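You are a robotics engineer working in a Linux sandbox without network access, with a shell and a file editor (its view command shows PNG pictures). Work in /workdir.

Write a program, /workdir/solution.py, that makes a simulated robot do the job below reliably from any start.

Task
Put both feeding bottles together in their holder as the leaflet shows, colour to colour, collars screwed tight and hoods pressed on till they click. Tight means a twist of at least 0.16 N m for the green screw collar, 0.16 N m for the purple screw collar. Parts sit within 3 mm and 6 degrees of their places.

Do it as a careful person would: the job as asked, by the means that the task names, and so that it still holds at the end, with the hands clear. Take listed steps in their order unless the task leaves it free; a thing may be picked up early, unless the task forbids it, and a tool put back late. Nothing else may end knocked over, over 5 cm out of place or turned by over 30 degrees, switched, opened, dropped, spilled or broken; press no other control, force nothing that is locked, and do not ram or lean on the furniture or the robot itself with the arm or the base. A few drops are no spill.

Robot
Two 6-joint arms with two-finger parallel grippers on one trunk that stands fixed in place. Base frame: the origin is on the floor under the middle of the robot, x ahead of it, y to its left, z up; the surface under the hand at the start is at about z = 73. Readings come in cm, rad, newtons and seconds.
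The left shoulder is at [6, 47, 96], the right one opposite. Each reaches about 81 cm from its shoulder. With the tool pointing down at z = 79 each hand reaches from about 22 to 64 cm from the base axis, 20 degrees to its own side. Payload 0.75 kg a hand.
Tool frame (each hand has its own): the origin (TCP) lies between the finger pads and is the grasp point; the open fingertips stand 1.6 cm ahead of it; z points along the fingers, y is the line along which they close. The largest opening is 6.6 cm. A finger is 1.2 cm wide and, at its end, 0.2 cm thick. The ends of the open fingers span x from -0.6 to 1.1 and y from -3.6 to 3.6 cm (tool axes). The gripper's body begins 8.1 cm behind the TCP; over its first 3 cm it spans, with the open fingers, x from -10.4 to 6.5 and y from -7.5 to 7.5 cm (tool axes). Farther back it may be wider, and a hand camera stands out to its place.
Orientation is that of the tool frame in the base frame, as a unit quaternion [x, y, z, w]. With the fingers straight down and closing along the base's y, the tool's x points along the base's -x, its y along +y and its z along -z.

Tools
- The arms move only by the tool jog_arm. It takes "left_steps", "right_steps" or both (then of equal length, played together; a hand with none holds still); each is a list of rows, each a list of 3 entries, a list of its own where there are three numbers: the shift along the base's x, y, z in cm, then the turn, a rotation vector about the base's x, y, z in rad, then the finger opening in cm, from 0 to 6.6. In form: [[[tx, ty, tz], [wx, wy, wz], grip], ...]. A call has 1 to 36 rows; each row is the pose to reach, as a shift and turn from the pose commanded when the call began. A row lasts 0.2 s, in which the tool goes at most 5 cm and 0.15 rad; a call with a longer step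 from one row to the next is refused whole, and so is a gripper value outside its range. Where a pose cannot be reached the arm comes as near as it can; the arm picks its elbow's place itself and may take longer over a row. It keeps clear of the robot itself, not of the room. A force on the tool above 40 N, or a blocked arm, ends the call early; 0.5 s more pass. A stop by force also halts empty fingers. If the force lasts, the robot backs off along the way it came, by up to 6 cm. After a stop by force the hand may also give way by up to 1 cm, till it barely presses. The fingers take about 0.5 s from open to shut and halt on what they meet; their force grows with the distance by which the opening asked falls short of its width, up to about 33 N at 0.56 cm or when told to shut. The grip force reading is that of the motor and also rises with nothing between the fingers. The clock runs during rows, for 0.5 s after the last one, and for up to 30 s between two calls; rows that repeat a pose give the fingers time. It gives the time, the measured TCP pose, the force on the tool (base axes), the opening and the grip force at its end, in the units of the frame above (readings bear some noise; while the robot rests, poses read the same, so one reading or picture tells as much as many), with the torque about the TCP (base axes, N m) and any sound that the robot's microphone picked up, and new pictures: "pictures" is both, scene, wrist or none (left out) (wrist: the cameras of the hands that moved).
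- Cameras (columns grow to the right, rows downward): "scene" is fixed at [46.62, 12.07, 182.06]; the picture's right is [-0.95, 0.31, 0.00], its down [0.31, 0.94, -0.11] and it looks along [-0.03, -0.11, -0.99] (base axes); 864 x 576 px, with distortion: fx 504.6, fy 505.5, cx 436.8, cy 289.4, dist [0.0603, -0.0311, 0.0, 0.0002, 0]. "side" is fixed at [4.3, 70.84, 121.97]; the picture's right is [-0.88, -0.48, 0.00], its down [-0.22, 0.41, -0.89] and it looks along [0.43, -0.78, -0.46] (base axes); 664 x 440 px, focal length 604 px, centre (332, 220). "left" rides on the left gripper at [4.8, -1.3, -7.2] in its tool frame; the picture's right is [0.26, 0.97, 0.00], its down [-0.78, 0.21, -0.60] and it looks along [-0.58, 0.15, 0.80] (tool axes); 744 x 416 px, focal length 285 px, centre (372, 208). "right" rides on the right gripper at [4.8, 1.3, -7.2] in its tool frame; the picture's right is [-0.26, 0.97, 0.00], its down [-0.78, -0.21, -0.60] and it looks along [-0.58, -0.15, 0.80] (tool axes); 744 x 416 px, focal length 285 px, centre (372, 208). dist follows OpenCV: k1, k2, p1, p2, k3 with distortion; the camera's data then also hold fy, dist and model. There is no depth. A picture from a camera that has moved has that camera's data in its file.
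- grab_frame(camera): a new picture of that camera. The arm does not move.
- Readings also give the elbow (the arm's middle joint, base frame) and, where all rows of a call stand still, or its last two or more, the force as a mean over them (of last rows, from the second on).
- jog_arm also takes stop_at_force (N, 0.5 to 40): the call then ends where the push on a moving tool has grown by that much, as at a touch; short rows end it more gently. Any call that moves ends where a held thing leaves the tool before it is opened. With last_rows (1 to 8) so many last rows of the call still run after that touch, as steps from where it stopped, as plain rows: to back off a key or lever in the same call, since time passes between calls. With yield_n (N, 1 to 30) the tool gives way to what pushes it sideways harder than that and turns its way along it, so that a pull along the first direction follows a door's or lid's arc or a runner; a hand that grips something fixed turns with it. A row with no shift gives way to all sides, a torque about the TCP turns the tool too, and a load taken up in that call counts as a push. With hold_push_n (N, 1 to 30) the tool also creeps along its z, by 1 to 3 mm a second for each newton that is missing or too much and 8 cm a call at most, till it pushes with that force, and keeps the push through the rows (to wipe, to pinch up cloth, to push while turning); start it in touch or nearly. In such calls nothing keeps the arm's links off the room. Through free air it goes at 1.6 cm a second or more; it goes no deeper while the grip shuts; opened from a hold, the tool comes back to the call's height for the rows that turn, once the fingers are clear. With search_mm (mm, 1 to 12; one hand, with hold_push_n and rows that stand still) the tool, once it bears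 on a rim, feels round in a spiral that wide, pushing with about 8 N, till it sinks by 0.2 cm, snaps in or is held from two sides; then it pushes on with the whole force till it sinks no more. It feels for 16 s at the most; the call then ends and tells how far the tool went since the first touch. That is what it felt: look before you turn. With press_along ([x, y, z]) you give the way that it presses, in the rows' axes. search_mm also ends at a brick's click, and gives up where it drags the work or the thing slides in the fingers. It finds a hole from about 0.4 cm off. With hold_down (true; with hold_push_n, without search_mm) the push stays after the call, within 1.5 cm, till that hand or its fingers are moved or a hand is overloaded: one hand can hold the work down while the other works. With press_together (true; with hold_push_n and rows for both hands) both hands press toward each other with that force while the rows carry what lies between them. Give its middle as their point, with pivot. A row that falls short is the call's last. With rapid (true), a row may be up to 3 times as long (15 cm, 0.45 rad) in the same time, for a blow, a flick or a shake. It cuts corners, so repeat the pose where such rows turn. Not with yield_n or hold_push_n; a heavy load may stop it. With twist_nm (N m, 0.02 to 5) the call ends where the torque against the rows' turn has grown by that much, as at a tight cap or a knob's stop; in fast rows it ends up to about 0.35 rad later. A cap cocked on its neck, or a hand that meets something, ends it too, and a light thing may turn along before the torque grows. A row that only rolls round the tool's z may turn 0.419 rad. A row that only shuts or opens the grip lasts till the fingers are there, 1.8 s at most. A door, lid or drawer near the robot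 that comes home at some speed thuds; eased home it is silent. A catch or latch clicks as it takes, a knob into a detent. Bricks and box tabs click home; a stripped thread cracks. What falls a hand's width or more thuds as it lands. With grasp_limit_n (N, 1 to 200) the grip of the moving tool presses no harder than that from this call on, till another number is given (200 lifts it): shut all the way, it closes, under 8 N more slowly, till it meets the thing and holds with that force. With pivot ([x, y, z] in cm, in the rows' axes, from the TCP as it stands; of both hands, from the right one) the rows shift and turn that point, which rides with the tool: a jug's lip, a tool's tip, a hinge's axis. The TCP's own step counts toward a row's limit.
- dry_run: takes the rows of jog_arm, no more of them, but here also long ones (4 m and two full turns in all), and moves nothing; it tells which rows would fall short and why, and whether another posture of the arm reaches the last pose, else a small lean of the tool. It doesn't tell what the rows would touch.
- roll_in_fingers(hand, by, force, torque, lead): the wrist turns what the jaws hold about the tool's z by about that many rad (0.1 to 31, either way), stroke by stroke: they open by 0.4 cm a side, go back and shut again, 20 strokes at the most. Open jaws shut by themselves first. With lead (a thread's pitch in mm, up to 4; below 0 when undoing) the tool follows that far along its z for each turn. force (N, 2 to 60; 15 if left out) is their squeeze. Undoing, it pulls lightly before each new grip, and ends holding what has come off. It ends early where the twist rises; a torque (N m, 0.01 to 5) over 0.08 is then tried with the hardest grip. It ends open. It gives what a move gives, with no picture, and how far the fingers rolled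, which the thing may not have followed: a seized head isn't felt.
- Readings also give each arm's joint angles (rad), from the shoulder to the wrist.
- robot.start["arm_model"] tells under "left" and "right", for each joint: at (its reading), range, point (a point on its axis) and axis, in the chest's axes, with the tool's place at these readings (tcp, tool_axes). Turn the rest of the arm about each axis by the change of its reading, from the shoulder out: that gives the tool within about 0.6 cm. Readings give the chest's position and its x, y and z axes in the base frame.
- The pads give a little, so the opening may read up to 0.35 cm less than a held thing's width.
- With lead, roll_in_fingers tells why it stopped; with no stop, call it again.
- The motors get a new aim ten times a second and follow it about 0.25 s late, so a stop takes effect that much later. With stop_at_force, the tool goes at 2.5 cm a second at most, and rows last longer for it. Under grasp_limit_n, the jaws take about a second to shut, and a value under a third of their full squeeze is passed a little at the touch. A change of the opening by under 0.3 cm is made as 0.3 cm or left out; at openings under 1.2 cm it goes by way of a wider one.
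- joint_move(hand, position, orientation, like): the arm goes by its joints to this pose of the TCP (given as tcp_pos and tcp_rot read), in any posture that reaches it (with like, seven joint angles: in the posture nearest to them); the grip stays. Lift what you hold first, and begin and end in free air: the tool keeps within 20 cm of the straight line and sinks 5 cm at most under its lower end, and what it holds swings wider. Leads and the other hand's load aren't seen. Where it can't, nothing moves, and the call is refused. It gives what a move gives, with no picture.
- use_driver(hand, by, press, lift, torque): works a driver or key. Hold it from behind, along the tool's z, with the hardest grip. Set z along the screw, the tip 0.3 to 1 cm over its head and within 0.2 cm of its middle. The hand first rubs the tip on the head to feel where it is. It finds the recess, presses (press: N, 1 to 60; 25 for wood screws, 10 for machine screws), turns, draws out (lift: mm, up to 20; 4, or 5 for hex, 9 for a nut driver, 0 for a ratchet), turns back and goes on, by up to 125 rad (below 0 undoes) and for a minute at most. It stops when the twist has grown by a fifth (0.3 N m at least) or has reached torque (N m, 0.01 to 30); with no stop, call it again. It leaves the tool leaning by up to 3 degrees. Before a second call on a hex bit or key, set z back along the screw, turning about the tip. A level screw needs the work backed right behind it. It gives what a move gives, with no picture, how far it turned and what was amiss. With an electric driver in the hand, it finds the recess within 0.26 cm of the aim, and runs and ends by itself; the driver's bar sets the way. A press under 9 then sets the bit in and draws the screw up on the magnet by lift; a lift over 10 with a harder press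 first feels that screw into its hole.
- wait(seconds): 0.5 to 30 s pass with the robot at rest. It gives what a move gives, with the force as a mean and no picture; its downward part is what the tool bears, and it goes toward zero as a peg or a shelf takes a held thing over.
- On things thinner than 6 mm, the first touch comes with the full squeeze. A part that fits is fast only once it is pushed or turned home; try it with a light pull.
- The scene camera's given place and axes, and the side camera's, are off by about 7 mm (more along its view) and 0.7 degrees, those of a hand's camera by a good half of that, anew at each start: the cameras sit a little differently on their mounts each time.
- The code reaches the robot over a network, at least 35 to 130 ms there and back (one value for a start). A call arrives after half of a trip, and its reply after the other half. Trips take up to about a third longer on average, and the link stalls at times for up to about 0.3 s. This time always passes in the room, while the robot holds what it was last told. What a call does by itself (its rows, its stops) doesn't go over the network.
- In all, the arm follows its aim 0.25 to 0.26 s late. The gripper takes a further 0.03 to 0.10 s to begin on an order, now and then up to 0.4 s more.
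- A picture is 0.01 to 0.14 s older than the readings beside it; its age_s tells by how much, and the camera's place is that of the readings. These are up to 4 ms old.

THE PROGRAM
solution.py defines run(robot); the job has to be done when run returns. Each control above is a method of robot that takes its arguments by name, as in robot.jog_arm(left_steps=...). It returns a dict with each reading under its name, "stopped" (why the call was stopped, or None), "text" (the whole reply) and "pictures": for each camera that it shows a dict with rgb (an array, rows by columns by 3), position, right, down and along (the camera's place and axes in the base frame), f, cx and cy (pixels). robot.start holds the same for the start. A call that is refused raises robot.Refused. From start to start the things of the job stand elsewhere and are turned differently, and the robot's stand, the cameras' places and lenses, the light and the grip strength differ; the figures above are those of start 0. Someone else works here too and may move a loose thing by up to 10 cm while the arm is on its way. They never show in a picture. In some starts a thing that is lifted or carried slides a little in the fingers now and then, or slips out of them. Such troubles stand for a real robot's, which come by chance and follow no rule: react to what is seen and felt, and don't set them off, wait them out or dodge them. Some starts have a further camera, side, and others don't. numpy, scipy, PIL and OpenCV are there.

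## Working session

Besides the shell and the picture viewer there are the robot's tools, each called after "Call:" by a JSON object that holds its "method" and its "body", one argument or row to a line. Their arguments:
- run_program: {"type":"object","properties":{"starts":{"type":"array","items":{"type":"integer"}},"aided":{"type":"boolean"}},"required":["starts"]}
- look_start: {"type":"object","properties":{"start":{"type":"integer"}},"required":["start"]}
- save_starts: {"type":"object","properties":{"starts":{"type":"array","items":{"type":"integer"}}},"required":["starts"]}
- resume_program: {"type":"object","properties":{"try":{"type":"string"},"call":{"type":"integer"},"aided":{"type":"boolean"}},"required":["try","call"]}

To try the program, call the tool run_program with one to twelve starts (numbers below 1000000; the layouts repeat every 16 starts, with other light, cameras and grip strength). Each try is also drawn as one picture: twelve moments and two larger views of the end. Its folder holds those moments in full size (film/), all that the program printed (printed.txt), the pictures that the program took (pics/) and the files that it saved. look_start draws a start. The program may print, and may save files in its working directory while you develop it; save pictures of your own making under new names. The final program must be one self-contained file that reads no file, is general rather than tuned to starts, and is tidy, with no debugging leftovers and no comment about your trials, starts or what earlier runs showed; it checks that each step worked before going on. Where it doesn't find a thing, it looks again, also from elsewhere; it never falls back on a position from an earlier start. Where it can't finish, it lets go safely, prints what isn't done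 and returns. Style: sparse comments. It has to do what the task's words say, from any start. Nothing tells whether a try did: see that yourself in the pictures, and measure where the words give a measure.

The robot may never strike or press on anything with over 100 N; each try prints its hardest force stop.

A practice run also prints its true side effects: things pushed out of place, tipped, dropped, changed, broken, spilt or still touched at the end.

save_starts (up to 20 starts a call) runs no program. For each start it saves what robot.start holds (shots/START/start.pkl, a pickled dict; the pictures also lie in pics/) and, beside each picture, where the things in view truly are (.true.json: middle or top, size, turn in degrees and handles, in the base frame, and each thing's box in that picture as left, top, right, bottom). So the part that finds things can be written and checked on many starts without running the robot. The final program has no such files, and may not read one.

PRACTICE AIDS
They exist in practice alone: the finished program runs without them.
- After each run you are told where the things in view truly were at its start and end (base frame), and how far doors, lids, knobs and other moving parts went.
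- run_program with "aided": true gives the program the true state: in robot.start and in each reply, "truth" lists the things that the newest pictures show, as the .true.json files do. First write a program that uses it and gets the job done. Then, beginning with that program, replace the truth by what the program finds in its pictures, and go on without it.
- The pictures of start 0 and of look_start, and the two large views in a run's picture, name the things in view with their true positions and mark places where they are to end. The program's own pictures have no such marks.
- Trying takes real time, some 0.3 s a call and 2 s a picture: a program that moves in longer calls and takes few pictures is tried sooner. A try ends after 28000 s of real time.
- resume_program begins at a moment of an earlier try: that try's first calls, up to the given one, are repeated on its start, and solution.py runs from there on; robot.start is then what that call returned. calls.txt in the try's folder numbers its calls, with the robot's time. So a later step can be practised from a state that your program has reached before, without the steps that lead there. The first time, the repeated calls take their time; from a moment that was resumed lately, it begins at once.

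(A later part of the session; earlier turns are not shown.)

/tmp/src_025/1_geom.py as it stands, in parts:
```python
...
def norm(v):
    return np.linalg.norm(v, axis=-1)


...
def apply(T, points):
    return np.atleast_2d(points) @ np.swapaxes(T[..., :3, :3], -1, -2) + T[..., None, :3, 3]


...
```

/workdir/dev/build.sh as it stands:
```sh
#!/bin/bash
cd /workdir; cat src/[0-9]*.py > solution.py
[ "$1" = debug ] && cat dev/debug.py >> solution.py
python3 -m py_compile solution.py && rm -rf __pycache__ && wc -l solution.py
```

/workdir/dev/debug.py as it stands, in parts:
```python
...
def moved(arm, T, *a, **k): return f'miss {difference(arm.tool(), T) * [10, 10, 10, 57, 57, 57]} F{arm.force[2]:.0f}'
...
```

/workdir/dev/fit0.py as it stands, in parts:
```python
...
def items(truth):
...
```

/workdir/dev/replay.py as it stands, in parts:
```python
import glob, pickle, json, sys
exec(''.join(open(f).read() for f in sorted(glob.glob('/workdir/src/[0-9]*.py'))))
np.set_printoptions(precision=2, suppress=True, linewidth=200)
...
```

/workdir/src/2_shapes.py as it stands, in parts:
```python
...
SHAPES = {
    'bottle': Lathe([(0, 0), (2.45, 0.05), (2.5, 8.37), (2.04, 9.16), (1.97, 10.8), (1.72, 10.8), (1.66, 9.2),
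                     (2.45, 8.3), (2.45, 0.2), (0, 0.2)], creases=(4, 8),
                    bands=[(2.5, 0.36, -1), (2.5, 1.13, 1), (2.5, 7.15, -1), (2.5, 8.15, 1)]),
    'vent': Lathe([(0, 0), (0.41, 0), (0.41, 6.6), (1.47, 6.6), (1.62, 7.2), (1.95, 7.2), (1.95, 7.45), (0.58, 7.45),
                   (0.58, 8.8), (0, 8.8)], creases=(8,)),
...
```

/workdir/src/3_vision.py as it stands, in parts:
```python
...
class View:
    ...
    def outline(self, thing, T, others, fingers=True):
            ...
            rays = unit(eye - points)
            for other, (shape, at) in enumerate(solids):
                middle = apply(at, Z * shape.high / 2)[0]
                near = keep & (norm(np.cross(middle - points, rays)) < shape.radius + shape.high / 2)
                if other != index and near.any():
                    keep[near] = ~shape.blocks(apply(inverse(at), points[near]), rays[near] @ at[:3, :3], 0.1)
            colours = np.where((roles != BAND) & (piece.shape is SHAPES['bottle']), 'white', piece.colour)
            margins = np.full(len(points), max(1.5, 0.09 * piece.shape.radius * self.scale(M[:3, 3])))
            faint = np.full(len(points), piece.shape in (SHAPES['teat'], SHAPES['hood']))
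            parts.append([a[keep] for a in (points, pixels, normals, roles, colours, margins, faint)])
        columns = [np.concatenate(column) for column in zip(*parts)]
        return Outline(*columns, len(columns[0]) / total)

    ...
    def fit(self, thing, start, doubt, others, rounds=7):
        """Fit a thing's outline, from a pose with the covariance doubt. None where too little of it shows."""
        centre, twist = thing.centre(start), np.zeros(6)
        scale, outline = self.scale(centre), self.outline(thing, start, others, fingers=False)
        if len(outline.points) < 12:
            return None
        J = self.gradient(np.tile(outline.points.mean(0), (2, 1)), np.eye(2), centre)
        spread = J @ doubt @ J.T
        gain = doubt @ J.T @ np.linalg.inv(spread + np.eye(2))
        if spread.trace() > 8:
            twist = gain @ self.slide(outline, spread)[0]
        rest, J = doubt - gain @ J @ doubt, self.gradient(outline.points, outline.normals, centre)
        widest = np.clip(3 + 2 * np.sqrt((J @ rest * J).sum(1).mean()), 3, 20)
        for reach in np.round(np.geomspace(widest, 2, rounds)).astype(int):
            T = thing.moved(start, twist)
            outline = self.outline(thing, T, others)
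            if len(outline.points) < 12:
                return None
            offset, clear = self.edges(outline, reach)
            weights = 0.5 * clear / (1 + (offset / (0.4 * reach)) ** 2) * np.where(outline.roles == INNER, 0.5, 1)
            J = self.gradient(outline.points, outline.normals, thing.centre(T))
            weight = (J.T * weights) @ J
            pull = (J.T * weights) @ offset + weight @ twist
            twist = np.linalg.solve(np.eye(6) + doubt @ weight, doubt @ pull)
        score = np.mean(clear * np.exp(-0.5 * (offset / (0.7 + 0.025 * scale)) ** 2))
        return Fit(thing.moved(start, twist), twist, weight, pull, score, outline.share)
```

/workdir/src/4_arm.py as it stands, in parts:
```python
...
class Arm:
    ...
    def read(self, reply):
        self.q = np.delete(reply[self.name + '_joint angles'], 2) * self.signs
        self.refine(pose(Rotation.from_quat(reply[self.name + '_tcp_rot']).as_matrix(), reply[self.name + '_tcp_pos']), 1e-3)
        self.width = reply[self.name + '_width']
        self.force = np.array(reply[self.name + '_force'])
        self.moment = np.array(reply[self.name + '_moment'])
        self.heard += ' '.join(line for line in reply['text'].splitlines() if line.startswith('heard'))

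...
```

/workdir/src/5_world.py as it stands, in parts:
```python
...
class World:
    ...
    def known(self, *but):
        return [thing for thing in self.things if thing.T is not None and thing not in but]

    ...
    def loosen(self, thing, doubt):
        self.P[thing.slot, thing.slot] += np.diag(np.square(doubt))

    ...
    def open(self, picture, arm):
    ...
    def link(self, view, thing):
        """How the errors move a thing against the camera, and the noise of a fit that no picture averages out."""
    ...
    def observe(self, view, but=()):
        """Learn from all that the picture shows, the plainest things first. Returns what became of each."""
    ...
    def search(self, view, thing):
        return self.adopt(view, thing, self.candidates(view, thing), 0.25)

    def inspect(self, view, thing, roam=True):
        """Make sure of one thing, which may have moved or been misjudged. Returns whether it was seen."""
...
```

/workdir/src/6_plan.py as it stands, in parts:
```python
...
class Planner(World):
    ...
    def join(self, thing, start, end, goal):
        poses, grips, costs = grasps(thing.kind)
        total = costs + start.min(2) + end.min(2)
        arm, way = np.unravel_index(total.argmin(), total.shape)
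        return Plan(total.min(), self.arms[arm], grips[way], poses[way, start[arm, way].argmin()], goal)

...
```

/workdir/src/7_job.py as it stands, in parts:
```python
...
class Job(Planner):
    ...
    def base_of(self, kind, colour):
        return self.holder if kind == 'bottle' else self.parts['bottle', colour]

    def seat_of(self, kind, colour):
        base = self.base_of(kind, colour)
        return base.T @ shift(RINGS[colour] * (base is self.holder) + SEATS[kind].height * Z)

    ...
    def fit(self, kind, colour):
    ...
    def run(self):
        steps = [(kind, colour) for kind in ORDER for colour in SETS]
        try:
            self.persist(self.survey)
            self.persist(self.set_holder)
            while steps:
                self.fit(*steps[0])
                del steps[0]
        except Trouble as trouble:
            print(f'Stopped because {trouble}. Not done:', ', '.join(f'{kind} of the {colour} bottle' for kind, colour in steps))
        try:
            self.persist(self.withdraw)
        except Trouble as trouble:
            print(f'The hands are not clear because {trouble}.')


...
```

View /tmp/a.png

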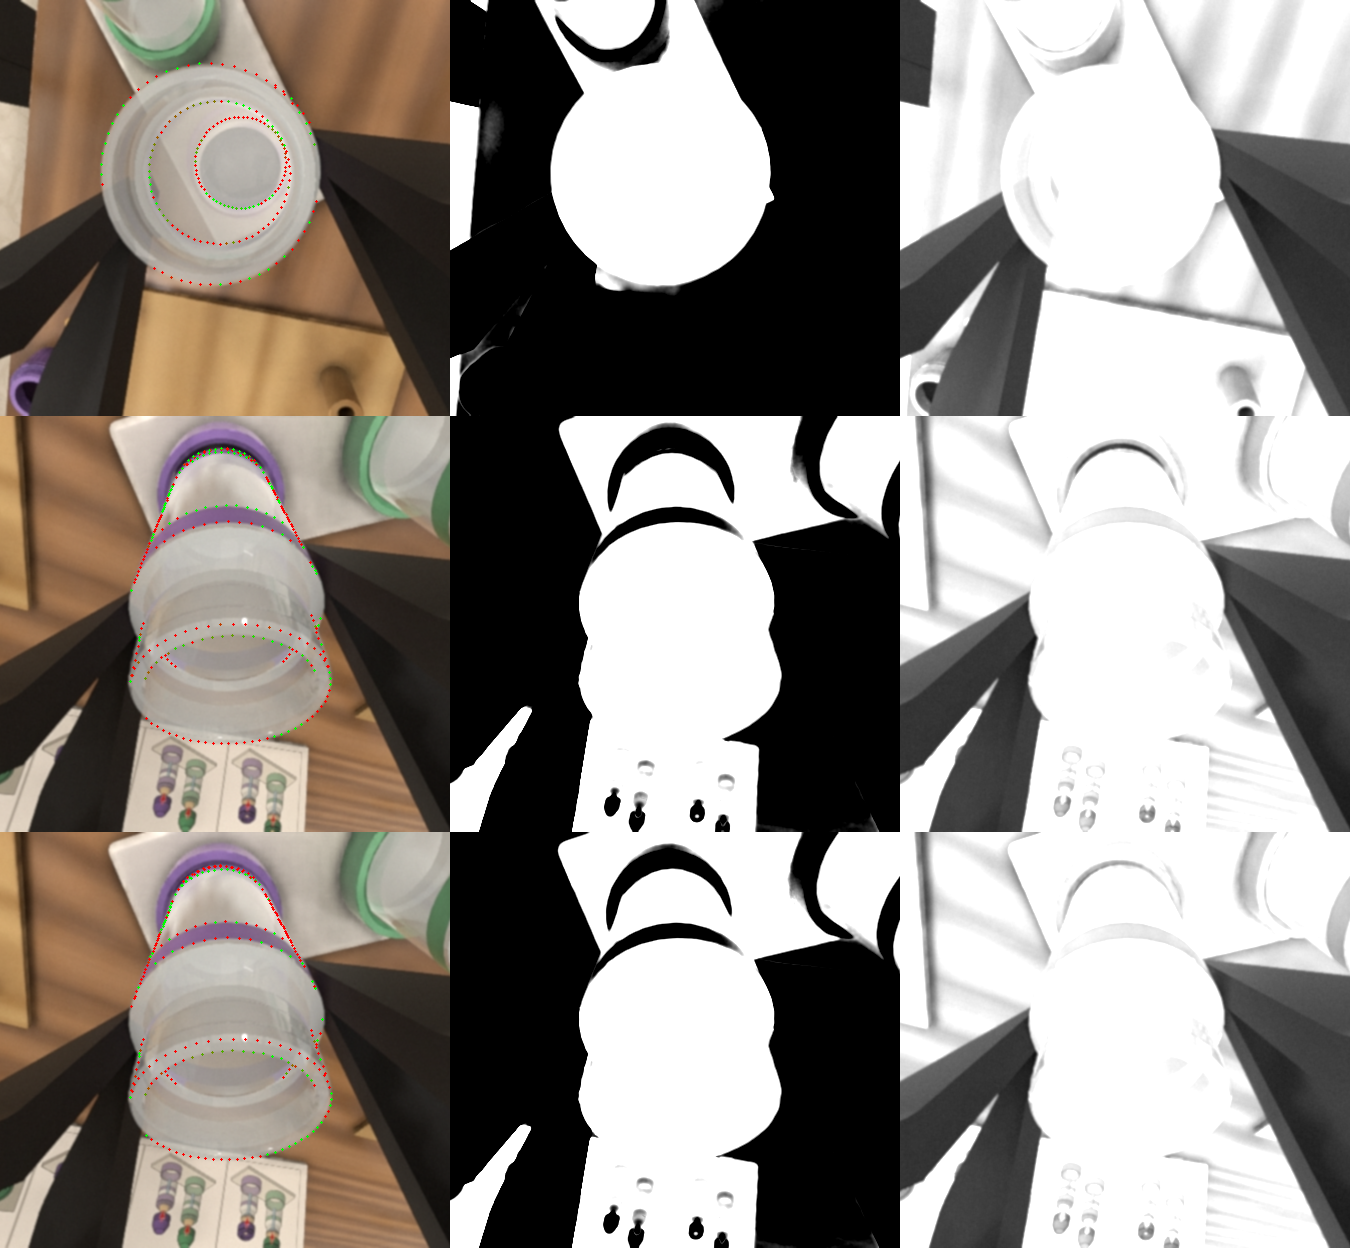

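```bash
cd /workdir && ls runs | tr '\n' ' '; du -sh runs; df -h /workdir | tail -1; cat dev/t_held.py; cat > /tmp/t2.py <<'E'
import re,glob,collections,numpy as np
D=collections.defaultdict(list)
for f in sorted(glob.glob('/workdir/runs/03[679]*/log.txt')):
    for l in open(f):
        m=re.search(r'inspect (\w+) (\w+) = (\w+) ([\d.]+)/([\d.]+)',l)
        if m: D[m[1][1:]].append((float(m[4]),m[3]=='True',f.split('/')[3]))
for k,v in D.items():
    s=np.array([x[0] for x in v]); print(k,len(s),np.percentile(s,[0,1,5,25,50,75]).round(2),'rejected',collections.Counter(x[2] for x in v if not x[1]))
E
python3 /tmp/t2.py
```

```text
002_start0 003_start11 003_start15 003_start9 004_start9 005_start9 006_start15 007_start15 008_start15 009_start15 010_start15 011_start15 012_start15 013_start15 014_start15 015_start15 016_start15 017_start16 017_start17 017_start18 017_start19 017_start20 017_start21 017_start22 017_start23 018_start0 018_start15 019_start0 019_start15 019_start9 020_start0 020_start15 020_start9 021_start15 022_start15 023_start15 024_start15 025_start0 025_start15 025_start9 026_start0 026_start15 026_start9 027_start0 028_start0 029_start1 029_start2 029_start3 029_start4 029_start5 029_start6 030_start10 030_start11 030_start12 030_start13 030_start14 030_start21 030_start7 030_start8 031_start25 031_start27 031_start28 031_start8 032_start13 032_start21 032_start7 033_start13 033_start21 033_start7 034_start13 034_start4 034_start8 035_start11 035_start13 035_start4 036_start104 036_start113 036_start115 036_start22 037_start100 037_start101 037_start102 037_start103 037_start105 037_start106 038_start1000 038_start1001 038_start1002 038_start1003 038_start1004 038_start1005 038_start1006 038_start1007 038_start1008 038_start1009 038_start1010 038_start1011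 039_start1009 11G	runs
/dev/vda        252G   13G   69G  16% /
"""relative error of a held bottle over the holder, replayed along each try with several shapes"""
exec(open('/workdir/dev/replay.py').read())
B=[(2.5, 0.36, -1), (2.5, 1.13, 1), (2.5, 7.15, -1), (2.5, 8.15, 1)]
OUT=[(0, 0), (2.45, 0.05), (2.5, 8.37), (2.04, 9.16), (1.97, 10.8), (1.72, 10.8)]
MODELS={'old':SHAPES['bottle']}
for r,z,rn in [(2.4,0.3,1.66),(2.45,0.2,1.66),(2.35,0.4,1.62)]:
    MODELS[f'{r},{z},{rn}']=Lathe(OUT+[(rn,9.2),(r,8.3),(r,z),(0,z)],creases=(4,8),bands=B)
for run in sys.argv[1:]:
    res={}
    for s in snaps(run):
        if not s['arm'] or not any(a['held'] in (72,78) for a in s['arms']): continue
        for name,m in MODELS.items():
            SHAPES['bottle']=m
            w,v=load(run,s); b=v.arm.held
            if b is None or tilt_of(b.T)>.2 or min(norm((b.T[:3,3]-w.seat_of('bottle',c)[:3,3])) for c in SETS)>5: break
            w.let_slide(v.arm); w.loosen(b,[.1,.1,0,.02,.02,0]); w.observe(v,[b]); ok=w.inspect(v,b,False)
            t=[x for x in w.truth if b.colour in x['name'] and 'banded' in x['name']]; h=[x for x in w.truth if 'holder' in x['name']]
            if not t or not h: continue
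            e=(apply(b.T,Z*5.4)[0]-t[0]['centre'])-(apply(w.holder.T,Z*1.75)[0]-h[0]['centre'])
            eye=apply(inverse(b.T),v.T[:3,3])[0]
            res.setdefault((b.colour[0],int(norm(eye[:2])/2)*2),{}).setdefault(name,[]).append((norm(e[:2])*10,np.degrees(tilt_of(b.T))-t[0]['tilt'],bool(ok)))
    for k,d in res.items(): print(run,k,len(d['old']),' | '.join(f"{np.sqrt(np.mean(np.square(x)[:,0])):.1f}mm {np.sqrt(np.mean(np.square(x)[:,1])):.1f}d {np.mean(np.array(x)[:,2]):.1f}" for x in d.values()),flush=True)
hol 212 [0.34 0.35 0.44 0.59 0.68 0.75] rejected Counter({'036_start104': 1})
bot 766 [0.05 0.11 0.32 0.43 0.5  0.58] rejected Counter({'039_start1009': 16, '036_start22': 8, '036_start115': 5, '037_start105': 2, '036_start113': 1, '037_start100': 1, '037_start103': 1, '037_start106': 1})
ven 206 [0.35 0.37 0.45 0.55 0.62 0.69] rejected Counter()
tea 207 [0.12 0.21 0.42 0.53 0.59 0.66] rejected Counter({'036_start22': 1})
col 354 [0.01 0.03 0.51 0.63 0.69 0.74] rejected Counter({'036_start22': 9})
hoo 193 [0.34 0.37 0.41 0.47 0.52 0.57] rejected Counter()
```

```bash
cd /workdir && cat > dev/t_score.py <<'E'
"""scores of held parts at the right pose and at wrong ones, for variants of the fit"""
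import sys, glob, pickle, collections
src=''.join(open(f).read() for f in sorted(glob.glob('/workdir/src/[0-9]*.py')))
rep=open('/workdir/dev/replay.py').read().split('\n',2)[2]
def variant(*subs):
    s=src
    for a,b in subs:
        assert s.count(a)==1,a; s=s.replace(a,b)
    g={}; exec('import glob, pickle, json, sys\n'+s+'\n'+rep,g); return g
R=lambda k:("np.geomspace(widest, 2, rounds)",f"np.geomspace(max(widest, 2 + {k} * scale), 2 + {k} * scale, rounds)")
R2=lambda k:("np.geomspace(widest, 2, rounds)",f"np.geomspace(max(widest, {k} * scale), max(2, {k} * scale), rounds)")
F=("(SHAPES['teat'], SHAPES['hood']))","(SHAPES['teat'], SHAPES['hood'], SHAPES['bottle']))")
V={'old':variant(),'reach.09':variant(R2(.09)),'reach.13':variant(R2(.13)),'faint':variant(F),'both':variant(R2(.09),F)}
import numpy as np
res=collections.defaultdict(list)
for run in sys.argv[1:]:
    S=V['old']['snaps'](run)
    for s in S:
        if not s['arm'] or not any(a['held'] in (72,78) for a in s['arms']): continue
        for name,g in V.items():
            w,v=g['load'](run,s); b=v.arm.held
            if b is None: break
            G,noise=w.link(v,b); others=w.known(b); f=v.fit(b,b.T,G@w.P@G.T+noise,others)
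            if not f: continue
            tight=np.diag(np.square([.03,.03,.03,.004,.004,.004])); wrong=[]
            for tw in ([0,0,-1,0,0,0],[0,0,-3,0,0,0],[0,0,0,.25,0,0],[.6,0,0,0,0,0]):
                h=v.fit(b,b.moved(f.T,np.array(tw,float)),tight,others); wrong.append(h.score if h else 0)
            t=[x for x in w.truth if b.colour in x['name'] and 'banded' in x['name']]
            res[name].append([f.score,*wrong,np.degrees(g['tilt_of'](f.T))-t[0]['tilt'] if t else 0])
    print(run,flush=True)
for name,r in res.items():
    r=np.array(r); print(name,len(r),'right',np.percentile(r[:,0],[0,2,10,50]).round(2),'wrong',np.percentile(r[:,1:5].max(1),[50,90,98,100]).round(2),'gap',np.percentile(r[:,0]-r[:,1:5].max(1),[0,2,10,50]).round(2),'tilt rms',np.sqrt((r[:,5]**2).mean()).round(2))
E
time python3 dev/t_score.py 039_start1009 037_start100 037_start103 037_start105 036_start115 036_start113
```

```text
039_start1009
037_start100
037_start103
037_start105
036_start115
036_start113
old 99 right [0.25 0.27 0.29 0.43] wrong [0.15 0.21 0.26 0.38] gap [0.12 0.15 0.18 0.27] tilt rms 0.54
reach.09 99 right [0.28 0.3  0.34 0.46] wrong [0.15 0.21 0.29 0.45] gap [0.14 0.17 0.2  0.3 ] tilt rms 0.53
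reach.13 99 right [0.35 0.38 0.41 0.52] wrong [0.18 0.24 0.31 0.51] gap [0.19 0.2  0.25 0.33] tilt rms 0.54
faint 99 right [0.36 0.38 0.42 0.52] wrong [0.26 0.34 0.39 0.44] gap [0.09 0.13 0.17 0.25] tilt rms 0.52
both 99 right [0.36 0.4  0.44 0.55] wrong [0.27 0.34 0.39 0.49] gap [0.11 0.17 0.21 0.28] tilt rms 0.51
real	1m28.732s
user	1m25.961s
sys	0m2.859s
```

```bash
cd /workdir && cat > dev/t_rel.py <<'E'
"""relative error of held part against its base near the seat, for variants of the fit"""
exec(open('/workdir/dev/t_score.py').read().split("R=lambda")[0])
import numpy as np
R2=lambda k:("np.geomspace(widest, 2, rounds)",f"np.geomspace(max(widest, {k} * scale), max(2, {k} * scale), rounds)")
V={'old':variant(),'bottle':variant(R2("(0.13 * (thing.kind == 'bottle'))")),'all':variant(R2(.13))}
KEY={'holder':'holder','bottle':'banded','vent':'vent','teat':'amber','collar':'collar','hood':'hood'}
res=collections.defaultdict(list)
for run in sys.argv[1:]:
    for s in V['old']['snaps'](run):
        if not s['arm'] or not any(a['held'] for a in s['arms']): continue
        row={}
        for name,g in V.items():
            w,v=g['load'](run,s); p=v.arm.held; norm,apply,Z=g['norm'],g['apply'],g['Z']
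            if p is None or p.kind=='holder' or g['tilt_of'](p.T)>.2: break
            c=min(g['SETS'],key=lambda c:norm(p.T[:3,3]-w.seat_of(p.kind,c)[:3,3])); seat=w.seat_of(p.kind,c); base=w.base_of(p.kind,c)
            d=p.T[:3,3]-seat[:3,3]
            if norm(d[:2])>1 or not .5<d[2]<10: break
            w.loosen(p,[.05,.05,0,.01,.01,0]); w.loosen(base,[.05,.05,0,0,0,0]); w.observe(v,[p,base]); ok=[w.inspect(v,t,False) for t in (base,p)]
            def err(t):
                m=apply(t.T,Z*(t.pieces[0].shape.high/2 if t.kind!='holder' else 1.75))[0]
                cs=[np.array(x['centre']) for x in w.truth if KEY[t.kind] in x['name']]
                return m-min(cs,key=lambda x:norm(x-m)) if cs else np.full(3,np.nan)
            row[name]=np.r_[(err(p)-err(base))*10,[bool(o) for o in ok]]
        if len(row)==len(V) and np.isfinite(row['old']).all() and norm(row['old'][:3])<6:
            for name in V: res[p.kind,name].append(np.r_[row[name],(row[name]-row['old'])[:2]])
for k,r in sorted(res.items()):
    r=np.array(r); print(k,len(r),'xy rms %.2f z rms %.2f'%(np.sqrt((r[:,:2]**2).sum(1).mean()),np.sqrt((r[:,2]**2).mean())),'seen',r[:,3:5].mean(0).round(2),'change %.2f'%np.sqrt((r[:,5:]**2).sum(1).mean()))
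E
time python3 dev/t_rel.py 039_start1009 037_start100 037_start101 037_start102 037_start103 037_start105 037_start106 036_start115 036_start113
```

```text
('bottle', 'all') 59 xy rms 0.82 z rms 0.53 seen [0.97 1.  ] change 0.17
('bottle', 'bottle') 59 xy rms 0.82 z rms 0.53 seen [0.97 1.  ] change 0.17
('bottle', 'old') 59 xy rms 0.82 z rms 0.52 seen [0.97 0.86] change 0.00
('collar', 'all') 43 xy rms 0.74 z rms 0.46 seen [0.81 1.  ] change 0.07
('collar', 'bottle') 43 xy rms 0.75 z rms 0.47 seen [0.81 1.  ] change 0.06
('collar', 'old') 43 xy rms 0.74 z rms 0.47 seen [0.81 1.  ] change 0.00
('hood', 'all') 39 xy rms 0.77 z rms 0.49 seen [0. 1.] change 0.10
('hood', 'bottle') 39 xy rms 0.79 z rms 0.52 seen [0. 1.] change 0.00
('hood', 'old') 39 xy rms 0.79 z rms 0.52 seen [0. 1.] change 0.00
('teat', 'all') 39 xy rms 0.93 z rms 1.10 seen [0.72 1.  ] change 0.15
('teat', 'bottle') 39 xy rms 0.93 z rms 1.00 seen [0.72 1.  ] change 0.07
('teat', 'old') 39 xy rms 0.95 z rms 1.00 seen [0.72 1.  ] change 0.00
('vent', 'all') 36 xy rms 1.00 z rms 1.00 seen [0.89 1.  ] change 0.14
('vent', 'bottle') 36 xy rms 0.94 z rms 1.10 seen [0.89 1.  ] change 0.17
('vent', 'old') 36 xy rms 0.99 z rms 1.10 seen [0.89 1.  ] change 0.00
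real	5m43.274s
user	5m39.142s
sys	0m2.926s
```

```bash
cd /workdir && cat dev/ed.py && PYTHONPATH=dev python3 - <<'E'
import re
def sub(f,a,b):
    s=open(f).read(); assert s.count(a)==1,a; open(f,'w').write(s.replace(a,b))
sub('src/3_vision.py',"""        for reach in np.round(np.geomspace(widest, 2, rounds)).astype(int):
""","""        finest = max(2, 0.13 * scale) if thing.kind == 'bottle' else 2  # Clear plastic has soft edges from close by.
        for reach in np.round(np.geomspace(max(widest, finest), finest, rounds)).astype(int):
""")
sub('src/7_job.py',"""', '.join(f'{kind} of the {colour} bottle' for kind, colour in steps))""","""', '.join(f'{kind} ({colour} set)' for kind, colour in steps))""")
E
dev/build.sh debug
```

```text
def sub(f, a, b):
    f = '/workdir/' + f; s = open(f).read(); assert s.count(a) == 1, (f, a, s.count(a)); open(f, 'w').write(s.replace(a, b))
def between(f, a, b, new):
    """replace from marker a up to (not including) marker b; b None = end of file"""
    f = '/workdir/' + f; s = open(f).read(); assert s.count(a) == 1, (f, a, s.count(a)); i = s.index(a); j = len(s) if b is None else s.index(b, i + 1)
    open(f, 'w').write(s[:i] + new + s[j:])
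1773 solution.py
```

Call:
{"method": "run_program", "body": {
  "starts": [204,205,206,207,208,209,210,211,212,213,214,215],
  "aided": true
}}

```text
start 204: the program ran to its end; ended at 925 s after 575 calls; force stops 0; side effects: none; picture: runs/040_start204/film.png
truly, at the start (base frame, cm): twin bottle holder middle [41.8, -1.7, 74.8], turned 9.0 degrees; green banded bottle middle [37.6, 22.2, 79.2], turned -117.0 degrees; blue vent tube middle [29.6, 25.9, 77.4], turned 124.0 degrees; amber teat middle [52.5, 16.0, 75.8], turned 110.0 degrees; purple banded bottle middle [61.4, -45.3, 78.4], turned 52.0 degrees; blue vent tube middle [50.5, -30.0, 78.2], turned -90.0 degrees; amber teat middle [32.8, -21.8, 75.0], turned 178.0 degrees; green screw collar middle [50.5, 37.0, 74.3], turned -168.0 degrees; green teat hood middle [30.0, 17.0, 75.1], turned 90.0 degrees; purple screw collar middle [32.5, -34.2, 74.8], turned -34.0 degrees; purple teat hood middle [45.2, -44.9, 75.9], turned 16.0 degrees; green bottle board middle [43.5, 22.0, 74.9], turned -90.0 degrees; purple bottle board middle [44.5, -36.0, 74.9], turned -90.0 degrees; feeding bottle leaflet middle [72.9, -2.6, 86.3], turned -88.0 degrees
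truly, at the end (base frame, cm): twin bottle holder middle [40.6, -1.7, 74.8], turned -59.0 degrees; green banded bottle middle [38.2, 2.5, 79.5], turned 37.0 degrees; blue vent tube middle [38.3, 2.5, 82.1], turned -53.0 degrees; amber teat middle [38.3, 2.5, 87.2], turned -1.0 degrees; purple banded bottle middle [43.1, -5.8, 79.5], turned -105.0 degrees; blue vent tube middle [43.2, -5.8, 82.1], turned 69.0 degrees; amber teat middle [43.2, -5.8, 87.2], turned -103.0 degrees; green screw collar middle [38.2, 2.5, 85.0], turned 167.0 degrees; green teat hood middle [38.2, 2.5, 88.0], turned 146.0 degrees; purple screw collar middle [43.1, -5.8, 85.0], turned -176.0 degrees; purple teat hood middle [43.1, -5.8, 88.0], turned 45.0 degrees; purple bottle board middle [44.5, -36.0, 74.9], turned -90.0 degrees; green bottle board middle [43.5, 22.0, 74.9], turned -90.0 degrees

start 205: the program ran to its end; ended at 889 s after 555 calls; force stops 0; side effects: none; picture: runs/040_start205/film.png
truly, at the start (base frame, cm): twin bottle holder middle [49.5, -4.4, 74.8], turned -114.0 degrees; green banded bottle middle [57.5, 36.7, 78.4], turned -176.0 degrees; blue vent tube middle [57.4, 24.0, 78.2], turned -141.0 degrees; amber teat middle [38.9, 15.2, 75.8], turned 121.0 degrees; purple banded bottle middle [61.5, -38.3, 79.2], turned 151.0 degrees; blue vent tube middle [34.5, -28.6, 77.4], turned 149.0 degrees; amber teat middle [61.9, -49.7, 75.0], turned -4.0 degrees; green screw collar middle [49.9, 28.2, 75.1], turned -52.0 degrees; green teat hood middle [39.0, 33.2, 75.6], turned -145.0 degrees; purple screw collar middle [55.1, -33.2, 75.1], turned 104.0 degrees; purple teat hood middle [34.1, -38.3, 75.1], turned 67.0 degrees;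 green bottle board middle [48.5, 22.0, 74.9], turned -90.0 degrees; purple bottle board middle [55.2, -31.9, 74.9], turned -120.0 degrees
truly, at the end (base frame, cm): twin bottle holder middle [43.5, 0.1, 74.8], turned -84.0 degrees; green banded bottle middle [43.0, 4.9, 79.5], turned 115.0 degrees; blue vent tube middle [43.0, 4.9, 82.1], turned -177.0 degrees; amber teat middle [43.0, 4.9, 87.2], turned 105.0 degrees; purple banded bottle middle [44.1, -4.7, 79.5], turned 151.0 degrees; blue vent tube middle [44.0, -4.7, 82.1], turned -6.0 degrees; amber teat middle [44.0, -4.7, 87.2], turned -1.0 degrees; green screw collar middle [43.0, 4.9, 85.0], turned 56.0 degrees; green teat hood middle [43.0, 4.9, 88.0], turned 55.0 degrees; purple screw collar middle [44.1, -4.7, 85.0], turned -22.0 degrees; purple teat hood middle [44.1, -4.7, 88.0], turned -14.0 degrees

start 206: the program ran to its end; ended at 899 s after 583 calls; force stops 0; side effects: none; picture: runs/040_start206/film.png
truly, at the start (base frame, cm): twin bottle holder middle [44.6, -9.7, 74.8], turned -169.0 degrees; green banded bottle middle [55.0, 18.8, 79.2], turned -98.0 degrees; blue vent tube middle [41.2, 31.8, 77.4], turned 137.0 degrees; amber teat middle [53.9, 31.2, 75.0], turned -94.0 degrees; purple banded bottle middle [63.3, -42.5, 78.4], turned 154.0 degrees; blue vent tube middle [52.1, -55.7, 77.4], turned 48.0 degrees; amber teat middle [34.0, -30.2, 75.0], turned -51.0 degrees; green screw collar middle [56.4, 10.7, 75.1], turned -157.0 degrees; green teat hood middle [44.7, 14.4, 75.9], turned 51.0 degrees; purple screw collar middle [34.6, -42.2, 74.3], turned -113.0 degrees; purple teat hood middle [55.2, -44.7, 75.9], turned -153.0 degrees; purple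 bottle board middle [49.5, -41.0, 74.9], turned -90.0 degrees; green bottle board middle [48.4, 14.7, 74.9], turned -98.0 degrees; feeding bottle leaflet middle [80.3, -15.0, 86.3], turned -84.0 degrees
truly, at the end (base frame, cm): twin bottle holder middle [41.6, -6.6, 74.8], turned -70.0 degrees; green banded bottle middle [39.9, -2.1, 79.5], turned -157.0 degrees; blue vent tube middle [39.9, -2.1, 82.1], turned 157.0 degrees; amber teat middle [40.0, -2.1, 87.2], turned -118.0 degrees; purple banded bottle middle [43.3, -11.2, 79.5], turned 177.0 degrees; blue vent tube middle [43.2, -11.2, 82.1], turned 87.0 degrees; amber teat middle [43.2, -11.2, 87.2], turned -173.0 degrees; green screw collar middle [39.9, -2.1, 85.0], turned -55.0 degrees; green teat hood middle [39.9, -2.1, 88.0], turned -1.0 degrees; purple screw collar middle [43.3, -11.2, 85.0], turned -176.0 degrees; purple teat hood middle [43.3, -11.2, 87.9], turned -81.0 degrees; purple bottle board middle [49.5, -41.0, 74.9], turned -90.0 degrees

start 207: the program ran to its end; ended at 859 s after 531 calls; force stops 0; side effects: none; picture: runs/040_start207/film.png
truly, at the start (base frame, cm): twin bottle holder middle [40.2, -1.8, 74.8], turned -76.0 degrees; green banded bottle middle [54.1, 41.5, 79.2], turned -13.0 degrees; blue vent tube middle [54.5, 26.0, 78.2], turned -90.0 degrees; amber teat middle [46.5, 30.9, 75.8], turned 109.0 degrees; purple banded bottle middle [50.9, -27.3, 79.2], turned -72.0 degrees; blue vent tube middle [53.2, -19.7, 78.2], turned -171.0 degrees; amber teat middle [44.3, -19.9, 75.8], turned -21.0 degrees; green screw collar middle [34.7, 28.3, 74.3], turned -62.0 degrees; green teat hood middle [35.7, 44.7, 75.1], turned 138.0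 degrees; purple screw collar middle [34.1, -23.1, 74.3], turned 110.0 degrees; purple teat hood middle [63.8, -26.8, 75.1], turned 78.0 degrees; purple bottle board middle [49.5, -26.0, 74.9], turned -90.0 degrees; green bottle board middle [48.5, 32.0, 74.9], turned -90.0 degrees
truly, at the end (base frame, cm): twin bottle holder middle [40.2, -1.7, 74.8], turned -76.0 degrees; green banded bottle middle [39.0, 3.0, 79.5], turned 105.0 degrees; blue vent tube middle [39.0, 3.0, 82.1], turned 62.0 degrees; amber teat middle [39.0, 3.0, 87.2], turned -118.0 degrees; purple banded bottle middle [41.4, -6.4, 79.5], turned -59.0 degrees; blue vent tube middle [41.3, -6.4, 82.1], turned -170.0 degrees; amber teat middle [41.3, -6.5, 87.2], turned -25.0 degrees; green screw collar middle [39.0, 3.0, 85.0], turned 138.0 degrees; green teat hood middle [39.0, 3.0, 88.0], turned -45.0 degrees; purple screw collar middle [41.4, -6.4, 85.0], turned -134.0 degrees; purple teat hood middle [41.4, -6.4, 88.0], turned 122.0 degrees; green bottle board middle [48.5, 32.0, 74.9], turned -90.0 degrees

start 208: the program ran to its end; ended at 834 s after 532 calls; force stops 0; side effects: none; picture: runs/040_start208/film.png
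truly, at the start (base frame, cm): twin bottle holder middle [41.1, -13.9, 74.8], turned -23.0 degrees; green banded bottle middle [56.8, 31.3, 79.2], turned 62.0 degrees; blue vent tube middle [43.9, 36.9, 77.4], turned 20.0 degrees; amber teat middle [56.2, 20.0, 75.8], turned 104.0 degrees; purple banded bottle middle [54.0, -40.2, 79.2], turned 28.0 degrees; blue vent tube middle [35.1, -25.4, 77.4], turned -7.0 degrees; amber teat middle [51.3, -28.0, 75.8], turned 159.0 degrees; green screw collar middle [38.7, 22.6, 75.1], turned 10.0 degrees; green teat hood middle [46.0, 28.5, 75.9], turned -90.0 degrees; purple screw collar middle [48.5, -46.1, 75.1], turned -119.0 degrees; purple teat hood middle [40.8, -42.3, 75.6], turned 108.0 degrees; purple bottle board middle [54.4, -38.4, 74.9], turned -113.0 degrees; green bottle board middle [48.5, 22.0, 74.9], turned -90.0 degrees
truly, at the end (base frame, cm): twin bottle holder middle [42.6, -0.5, 74.8], turned -83.0 degrees; green banded bottle middle [41.9, 4.3, 79.5], turned -174.0 degrees; blue vent tube middle [41.9, 4.3, 82.1], turned 157.0 degrees; amber teat middle [41.9, 4.2, 87.2], turned -79.0 degrees; purple banded bottle middle [43.3, -5.2, 79.5], turned 64.0 degrees; blue vent tube middle [43.3, -5.3, 82.1], turned -24.0 degrees; amber teat middle [43.3, -5.3, 87.2], turned 166.0 degrees; green screw collar middle [41.9, 4.3, 85.0], turned -85.0 degrees; green teat hood middle [41.9, 4.3, 88.0], turned -127.0 degrees; purple screw collar middle [43.3, -5.2, 85.0], turned 81.0 degrees; purple teat hood middle [43.3, -5.2, 88.0], turned 14.0 degrees; purple bottle board middle [54.5, -38.4, 74.9], turned -113.0 degrees

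start 209: the program ran to its end; ended at 1045 s after 677 calls; force stops 0; side effects: none; picture: runs/040_start209/film.png
truly, at the start (base frame, cm): twin bottle holder middle [41.4, -4.6, 74.8], turned -50.0 degrees; green banded bottle middle [49.3, 30.1, 79.2], turned -50.0 degrees; blue vent tube middle [42.2, 42.0, 77.4], turned 108.0 degrees; amber teat middle [58.0, 28.2, 75.8], turned -7.0 degrees; purple banded bottle middle [66.7, -25.8, 75.5], turned 101.0 degrees; blue vent tube middle [63.0, -44.4, 77.4], turned 100.0 degrees; amber teat middle [36.9, -20.9, 75.6], turned -91.0 degrees; green screw collar middle [37.9, 23.8, 75.0], turned -17.0 degrees; green teat hood middle [55.1, 41.9, 75.1], turned 128.0 degrees; purple screw collar middle [33.1, -29.3, 74.3], turned 165.0 degrees; purple teat hood middle [41.7, -36.1, 75.9], turned 125.0 degrees; purple bottle board middle [49.0, -28.4, 74.9], turned -85.0 degrees; green bottle board middle [48.9, 25.5, 74.9], turned -88.0 degrees
truly, at the end (base frame, cm): twin bottle holder middle [41.4, -1.6, 74.8], turned -69.0 degrees; green banded bottle middle [39.7, 2.9, 79.5], turned -120.0 degrees; blue vent tube middle [39.8, 2.9, 82.1], turned 34.0 degrees; amber teat middle [39.8, 2.9, 87.2], turned -70.0 degrees; purple banded bottle middle [43.1, -6.0, 79.5], turned 127.0 degrees; blue vent tube middle [43.2, -6.0, 82.1], turned 104.0 degrees; amber teat middle [43.1, -5.9, 87.2], turned 79.0 degrees; green screw collar middle [39.7, 2.9, 85.0], turned -97.0 degrees; green teat hood middle [39.7, 2.9, 88.0], turned 58.0 degrees; purple screw collar middle [43.1, -6.0, 85.0], turned 135.0 degrees; purple teat hood middle [43.1, -6.0, 87.9], turned 174.0 degrees; purple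 bottle board middle [49.0, -28.4, 74.9], turned -85.0 degrees

start 210: the program ran to its end; ended at 910 s after 578 calls; force stops 0; side effects: none; picture: runs/040_start210/film.png
truly, at the start (base frame, cm): twin bottle holder middle [52.7, -7.1, 74.8], turned 158.0 degrees; green banded bottle middle [51.2, 21.2, 79.2], turned -176.0 degrees; blue vent tube middle [42.2, 18.7, 78.2], turned -155.0 degrees; amber teat middle [40.1, 11.2, 75.8], turned 41.0 degrees; purple banded bottle middle [65.4, -46.6, 78.4], turned 173.0 degrees; blue vent tube middle [54.7, -21.5, 77.4], turned 19.0 degrees; amber teat middle [35.3, -21.7, 75.0], turned -72.0 degrees; green screw collar middle [52.3, 35.4, 74.3], turned 13.0 degrees; green teat hood middle [42.2, 36.5, 75.1], turned -16.0 degrees; purple screw collar middle [47.7, -38.7, 75.1], turned 101.0 degrees; purple teat hood middle [36.7, -44.4, 75.6], turned -16.0 degrees; green bottle board middle [48.4, 17.4, 74.9], turned -96.0 degrees; purple bottle board middle [49.5, -36.0, 74.9], turned -90.0 degrees
truly, at the end (base frame, cm): twin bottle holder middle [41.8, -5.3, 74.8], turned -54.0 degrees; green banded bottle middle [39.0, -1.4, 79.5], turned 126.0 degrees; blue vent tube middle [39.1, -1.4, 82.1], turned 171.0 degrees; amber teat middle [39.0, -1.4, 87.2], turned -50.0 degrees; purple banded bottle middle [44.6, -9.1, 79.5], turned -177.0 degrees; blue vent tube middle [44.6, -9.1, 82.1], turned 16.0 degrees; amber teat middle [44.6, -9.1, 87.2], turned -44.0 degrees; green screw collar middle [39.0, -1.4, 85.0], turned -144.0 degrees; green teat hood middle [39.0, -1.4, 88.0], turned 50.0 degrees; purple screw collar middle [44.6, -9.1, 85.0], turned -22.0 degrees;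 purple teat hood middle [44.6, -9.1, 88.0], turned 96.0 degrees; purple bottle board middle [49.5, -36.0, 74.9], turned -90.0 degrees

start 211: the program ran to its end; ended at 2404 s after 1144 calls; force stops 0; side effects: none; picture: runs/040_start211/film.png
truly, at the start (base frame, cm): twin bottle holder middle [45.3, -13.5, 74.8], turned 148.0 degrees; green banded bottle middle [57.5, 20.7, 79.2], turned 60.0 degrees; blue vent tube middle [35.2, 11.0, 77.4], turned 139.0 degrees; amber teat middle [35.1, 31.1, 75.0], turned 42.0 degrees; purple banded bottle middle [65.7, -39.8, 78.4], turned -178.0 degrees; blue vent tube middle [54.6, -31.3, 78.2], turned -30.0 degrees; amber teat middle [33.8, -31.9, 75.0], turned 154.0 degrees; green screw collar middle [52.6, 31.1, 74.3], turned -177.0 degrees; green teat hood middle [43.6, 31.0, 75.1], turned -65.0 degrees; purple screw collar middle [36.3, -40.7, 74.3], turned -112.0 degrees; purple teat hood middle [39.2, -49.5, 75.7], turned -136.0 degrees; purple bottle board middle [50.0, -40.7, 74.9], turned -87.0 degrees; green bottle board middle [49.2, 16.2, 74.9], turned -89.0 degrees
truly, at the end (base frame, cm): twin bottle holder middle [41.7, -7.5, 74.8], turned -69.0 degrees; green banded bottle middle [39.0, -1.8, 80.6], turned 43.0 degrees; blue vent tube middle [35.2, 11.0, 77.4], turned 139.0 degrees; amber teat middle [35.1, 31.1, 75.0], turned 42.0 degrees; purple banded bottle middle [65.7, -39.8, 78.4], turned -178.0 degrees; blue vent tube middle [54.6, -31.3, 78.2], turned -30.0 degrees; amber teat middle [33.8, -31.9, 75.0], turned 154.0 degrees; green screw collar middle [52.6, 31.1, 74.3], turned -177.0 degrees; green teat hood middle [43.6, 31.0, 75.1], turned -65.0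 degrees; purple screw collar middle [36.3, -40.7, 74.3], turned -112.0 degrees; purple teat hood middle [39.2, -49.5, 75.7], turned -136.0 degrees; purple bottle board middle [50.0, -40.7, 74.9], turned -87.0 degrees
Stopped because there is no way to take the green bottle. Not done: bottle (green set), bottle (purple set), vent (green set), vent (purple set), teat (green set), teat (purple set), collar (green set), collar (purple set), hood (green set), hood (purple set)

start 212: the program ran to its end; ended at 1073 s after 707 calls; force stops 0; side effects: none; picture: runs/040_start212/film.png
truly, at the start (base frame, cm): twin bottle holder middle [45.3, -6.0, 74.8], turned -120.0 degrees; green banded bottle middle [58.8, 22.1, 79.2], turned 15.0 degrees; blue vent tube middle [60.5, 16.1, 78.2], turned -82.0 degrees; amber teat middle [46.8, 17.0, 75.8], turned 124.0 degrees; purple banded bottle middle [68.0, -46.5, 75.5], turned -101.0 degrees; blue vent tube middle [56.7, -29.8, 78.2], turned -111.0 degrees; amber teat middle [41.7, -21.1, 75.0], turned 169.0 degrees; green screw collar middle [58.7, 33.4, 74.8], turned 10.0 degrees; green teat hood middle [43.6, 26.5, 75.9], turned -62.0 degrees; purple screw collar middle [40.0, -34.8, 75.1], turned 107.0 degrees; purple teat hood middle [48.6, -43.7, 75.9], turned 150.0 degrees; purple bottle board middle [50.0, -38.5, 74.9], turned -97.0 degrees; green bottle board middle [53.7, 21.2, 74.9], turned -82.0 degrees
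truly, at the end (base frame, cm): twin bottle holder middle [46.9, -10.6, 74.8], turned -61.0 degrees; green banded bottle middle [44.6, -6.4, 79.5], turned -8.0 degrees; blue vent tube middle [44.6, -6.3, 82.1], turned -145.0 degrees; amber teat middle [44.6, -6.4, 87.2], turned 29.0 degrees; purple banded bottle middle [49.2, -14.8, 79.5], turned -127.0 degrees; blue vent tube middle [49.3, -14.9, 82.1], turned -128.0 degrees; amber teat middle [49.2, -14.9, 87.2], turned 160.0 degrees; green screw collar middle [44.6, -6.4, 85.0], turned 49.0 degrees; green teat hood middle [44.6, -6.4, 88.0], turned 165.0 degrees; purple screw collar middle [49.2, -14.8, 85.0], turned 76.0 degrees; purple teat hood middle [49.2, -14.8, 88.0], turned 166.0 degrees; purple bottle board middle [50.0, -38.5, 74.9], turned -97.0 degrees

start 213: the program ran to its end; ended at 923 s after 557 calls; force stops 0; side effects: none; picture: runs/040_start213/film.png
truly, at the start (base frame, cm): twin bottle holder middle [53.1, -10.4, 74.8], turned 118.0 degrees; green banded bottle middle [59.9, 23.7, 79.2], turned -141.0 degrees; blue vent tube middle [56.8, 32.7, 77.4], turned 110.0 degrees; amber teat middle [50.1, 30.8, 75.8], turned 162.0 degrees; purple banded bottle middle [61.0, -44.9, 79.2], turned 136.0 degrees; blue vent tube middle [39.4, -25.9, 77.4], turned 104.0 degrees; amber teat middle [53.5, -30.7, 75.8], turned 96.0 degrees; green screw collar middle [46.1, 19.0, 75.1], turned 2.0 degrees; green teat hood middle [63.6, 33.7, 75.6], turned 81.0 degrees; purple screw collar middle [51.8, -45.3, 75.1], turned -70.0 degrees; purple teat hood middle [70.5, -39.8, 75.1], turned -157.0 degrees; green bottle board middle [53.5, 22.0, 74.9], turned -90.0 degrees
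truly, at the end (base frame, cm): twin bottle holder middle [44.2, -11.0, 74.8], turned -84.0 degrees; green banded bottle middle [43.7, -6.2, 79.5], turned 157.0 degrees; blue vent tube middle [43.7, -6.2, 82.1], turned 112.0 degrees; amber teat middle [43.7, -6.2, 87.2], turned 30.0 degrees; purple banded bottle middle [44.7, -15.7, 79.5], turned 91.0 degrees; blue vent tube middle [44.7, -15.8, 82.1], turned 23.0 degrees; amber teat middle [44.6, -15.8, 87.2], turned 34.0 degrees; green screw collar middle [43.7, -6.2, 85.0], turned -146.0 degrees; green teat hood middle [43.7, -6.2, 88.0], turned 11.0 degrees; purple screw collar middle [44.7, -15.7, 85.0], turned 73.0 degrees; purple teat hood middle [44.7, -15.7, 88.0], turned -106.0 degrees

start 214: the program ran to its end; ended at 896 s after 582 calls; force stops 0; side effects: none; picture: runs/040_start214/film.png
truly, at the start (base frame, cm): twin bottle holder middle [41.2, -19.8, 74.8], turned -18.0 degrees; green banded bottle middle [54.5, 22.0, 79.2], turned -90.0 degrees; blue vent tube middle [56.9, 30.3, 77.4], turned 0.0 degrees; amber teat middle [47.4, 17.8, 75.8], turned -96.0 degrees; purple banded bottle middle [58.2, -37.7, 79.2], turned -113.0 degrees; blue vent tube middle [40.4, -32.2, 78.2], turned 156.0 degrees; amber teat middle [56.1, -55.8, 75.0], turned 105.0 degrees; green screw collar middle [41.8, 28.5, 74.8], turned -134.0 degrees; green teat hood middle [34.7, 16.1, 75.1], turned -79.0 degrees; purple screw collar middle [44.5, -47.4, 75.1], turned 7.0 degrees; purple teat hood middle [35.0, -44.2, 75.1], turned -80.0 degrees; green bottle board middle [48.5, 17.0, 74.9], turned -90.0 degrees; purple bottle board middle [50.2, -40.7, 74.9], turned -89.0 degrees
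truly, at the end (base frame, cm): twin bottle holder middle [42.7, -7.7, 74.8], turned -57.0 degrees; green banded bottle middle [40.2, -3.7, 79.5], turned 120.0 degrees; blue vent tube middle [40.1, -3.8, 82.1], turned -153.0 degrees; amber teat middle [40.1, -3.8, 87.2], turned 94.0 degrees; purple banded bottle middle [45.4, -11.7, 79.5], turned 168.0 degrees; blue vent tube middle [45.4, -11.6, 82.1], turned 96.0 degrees; amber teat middle [45.4, -11.6, 87.2], turned 76.0 degrees; green screw collar middle [40.2, -3.7, 85.0], turned 159.0 degrees; green teat hood middle [40.2, -3.7, 88.0], turned 29.0 degrees; purple screw collar middle [45.4, -11.7, 85.0], turned 76.0 degrees; purple teat hood middle [45.4, -11.7, 88.0], turned 59.0 degrees; purple bottle board middle [50.2, -40.7, 74.9], turned -89.0 degrees

start 215: the program ran to its end; ended at 987 s after 621 calls; force stops 0; side effects: none; picture: runs/040_start215/film.png
truly, at the start (base frame, cm): twin bottle holder middle [50.6, -10.2, 74.8], turned -92.0 degrees; green banded bottle middle [58.1, 13.3, 79.2], turned -92.0 degrees; blue vent tube middle [38.4, 30.7, 77.4], turned 96.0 degrees; amber teat middle [54.3, 20.8, 75.8], turned 8.0 degrees; purple banded bottle middle [54.7, -49.2, 79.2], turned 85.0 degrees; blue vent tube middle [55.6, -31.4, 78.2], turned 40.0 degrees; amber teat middle [33.5, -26.5, 75.0], turned 142.0 degrees; green screw collar middle [37.1, 14.1, 74.8], turned -14.0 degrees; green teat hood middle [52.0, 31.1, 75.1], turned -134.0 degrees; purple screw collar middle [65.9, -45.6, 74.3], turned -141.0 degrees; purple teat hood middle [34.4, -37.1, 75.1], turned -41.0 degrees; purple bottle board middle [49.5, -41.0, 74.9], turned -90.0 degrees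; green bottle board middle [49.3, 15.1, 74.9], turned -94.0 degrees
truly, at the end (base frame, cm): twin bottle holder middle [41.8, -7.1, 74.8], turned -62.0 degrees; green banded bottle middle [39.5, -2.8, 79.5], turned 135.0 degrees; blue vent tube middle [39.4, -2.7, 82.1], turned 126.0 degrees; amber teat middle [39.5, -2.8, 87.2], turned -172.0 degrees; purple banded bottle middle [43.9, -11.3, 79.5], turned 140.0 degrees; blue vent tube middle [44.0, -11.2, 82.1], turned 49.0 degrees; amber teat middle [44.0, -11.2, 87.2], turned 148.0 degrees; green screw collar middle [39.5, -2.8, 85.0], turned 172.0 degrees; green teat hood middle [39.5, -2.8, 88.0], turned 118.0 degrees; purple screw collar middle [43.9, -11.3, 85.0], turned 81.0 degrees; purple teat hood middle [43.9, -11.3, 88.0], turned 77.0 degrees; purple bottle board middle [49.5, -41.0, 74.9], turned -90.0 degrees
```

```bash
cd /workdir; python3 dev/sum.py 040 | cut -c1-700; cat dev/tl.sh
```

```text
== 040_start204 screwed [540, 537] snaps 2 domes 0 
  210 ADOPT atea 0.2cm 12deg | 324 !grip on green collar is wrong | 575 END cpu 89.218992058 robot time 924.6 
== 040_start205 screwed [540, 532] snaps 2 domes 0 
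  234 ADOPT atea 0.3cm 18deg | 555 END cpu 89.30487007 robot time 889.4 
== 040_start206 screwed [533, 556] snaps 2 domes 0 
  583 END cpu 96.118208095 robot time 899.4 
== 040_start207 screwed [533, 543] snaps 2 domes 0 
  454 ADOPT ghoo 8.0cm 3deg | 531 END cpu 85.575259461 robot time 859.1 
== 040_start208 screwed [547, 551] snaps 2 domes 0 
  532 END cpu 95.93807050500001 robot time 833.6 
== 040_start209 screwed [540, 558] snaps 2 domes 0 
  677 END cpu 101.28283222 robot time 1044.8 
== 040_start210 screwed [532, 539] snaps 2 domes 0 
  578 END cpu 95.345749778 robot time 909.7 
== 040_start211 screwed [None, None] snaps 0 domes 0 Stopped because there is no way to take the green bottle. Not done: bottle (green set), bottle (purple set), vent (green set), vent (purple set), teat (green set), teat (purple set), collar (green set
  52 STOPPED stopped in row 20 (right hand): held thing left tool [0.01, 0.0, 0. | 52 !right arm stopped: stopped in row 20 (right hand): held thing left tool | 53 > find whol | 98 STOPPED stopped in row 13 (left hand): held thing left tool [0.03, 0.04, 0. | 98 HEARD heard: thud | 98 !left arm stopped: stopped in row 13 (left hand): held thing left tool | 144 STOPPED stopped in row 4 (left hand): held thing left tool [-0.03, 0.02, -0 | 144 !left arm stopped: stopped in row 4 (left hand): held thing left tool | 145 STOPPED stopped in row 1 (left hand): held thing left tool [0.0, 0.0, 0.0]  | 145 !left arm stopped: stopped in row 1 (left hand): held thing left tool | 152 > find gbot | 355 !the
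== 040_start212 screwed [534, 539] snaps 2 domes 1 
  707 END cpu 105.18081266099999 robot time 1072.5 
== 040_start213 screwed [536, 532] snaps 2 domes 0 
  44 !white holder cannot be brought to its place as it is held | 46 > set_down R | 79 ADOPT atea 0.3cm 18deg | 231 ADOPT atea 0.4cm 15deg | 557 END cpu 102.559569855 robot time 923.4 
== 040_start214 screwed [531, 540] snaps 2 domes 0 
  582 END cpu 91.865443031 robot time 895.5 
== 040_start215 screwed [544, 535] snaps 2 domes 0 
  222 > find atea | 621 END cpu 98.29140509999999 robot time 986.5 
#!/bin/bash
# tl.sh run from to [grep -v pattern]
awk -v a=$2 -v b=$3 '$1+0>=a && $1+0<=b && $1 ~ /^[0-9]+$/' /workdir/runs/$1*/log.txt | grep -v -E "${4:-ZZZ}" | sed -E 's/ +/ /g; s/\[ /[/g; s/inspect (\w+) (True|False) =/i \1/' | cut -c1-170
```

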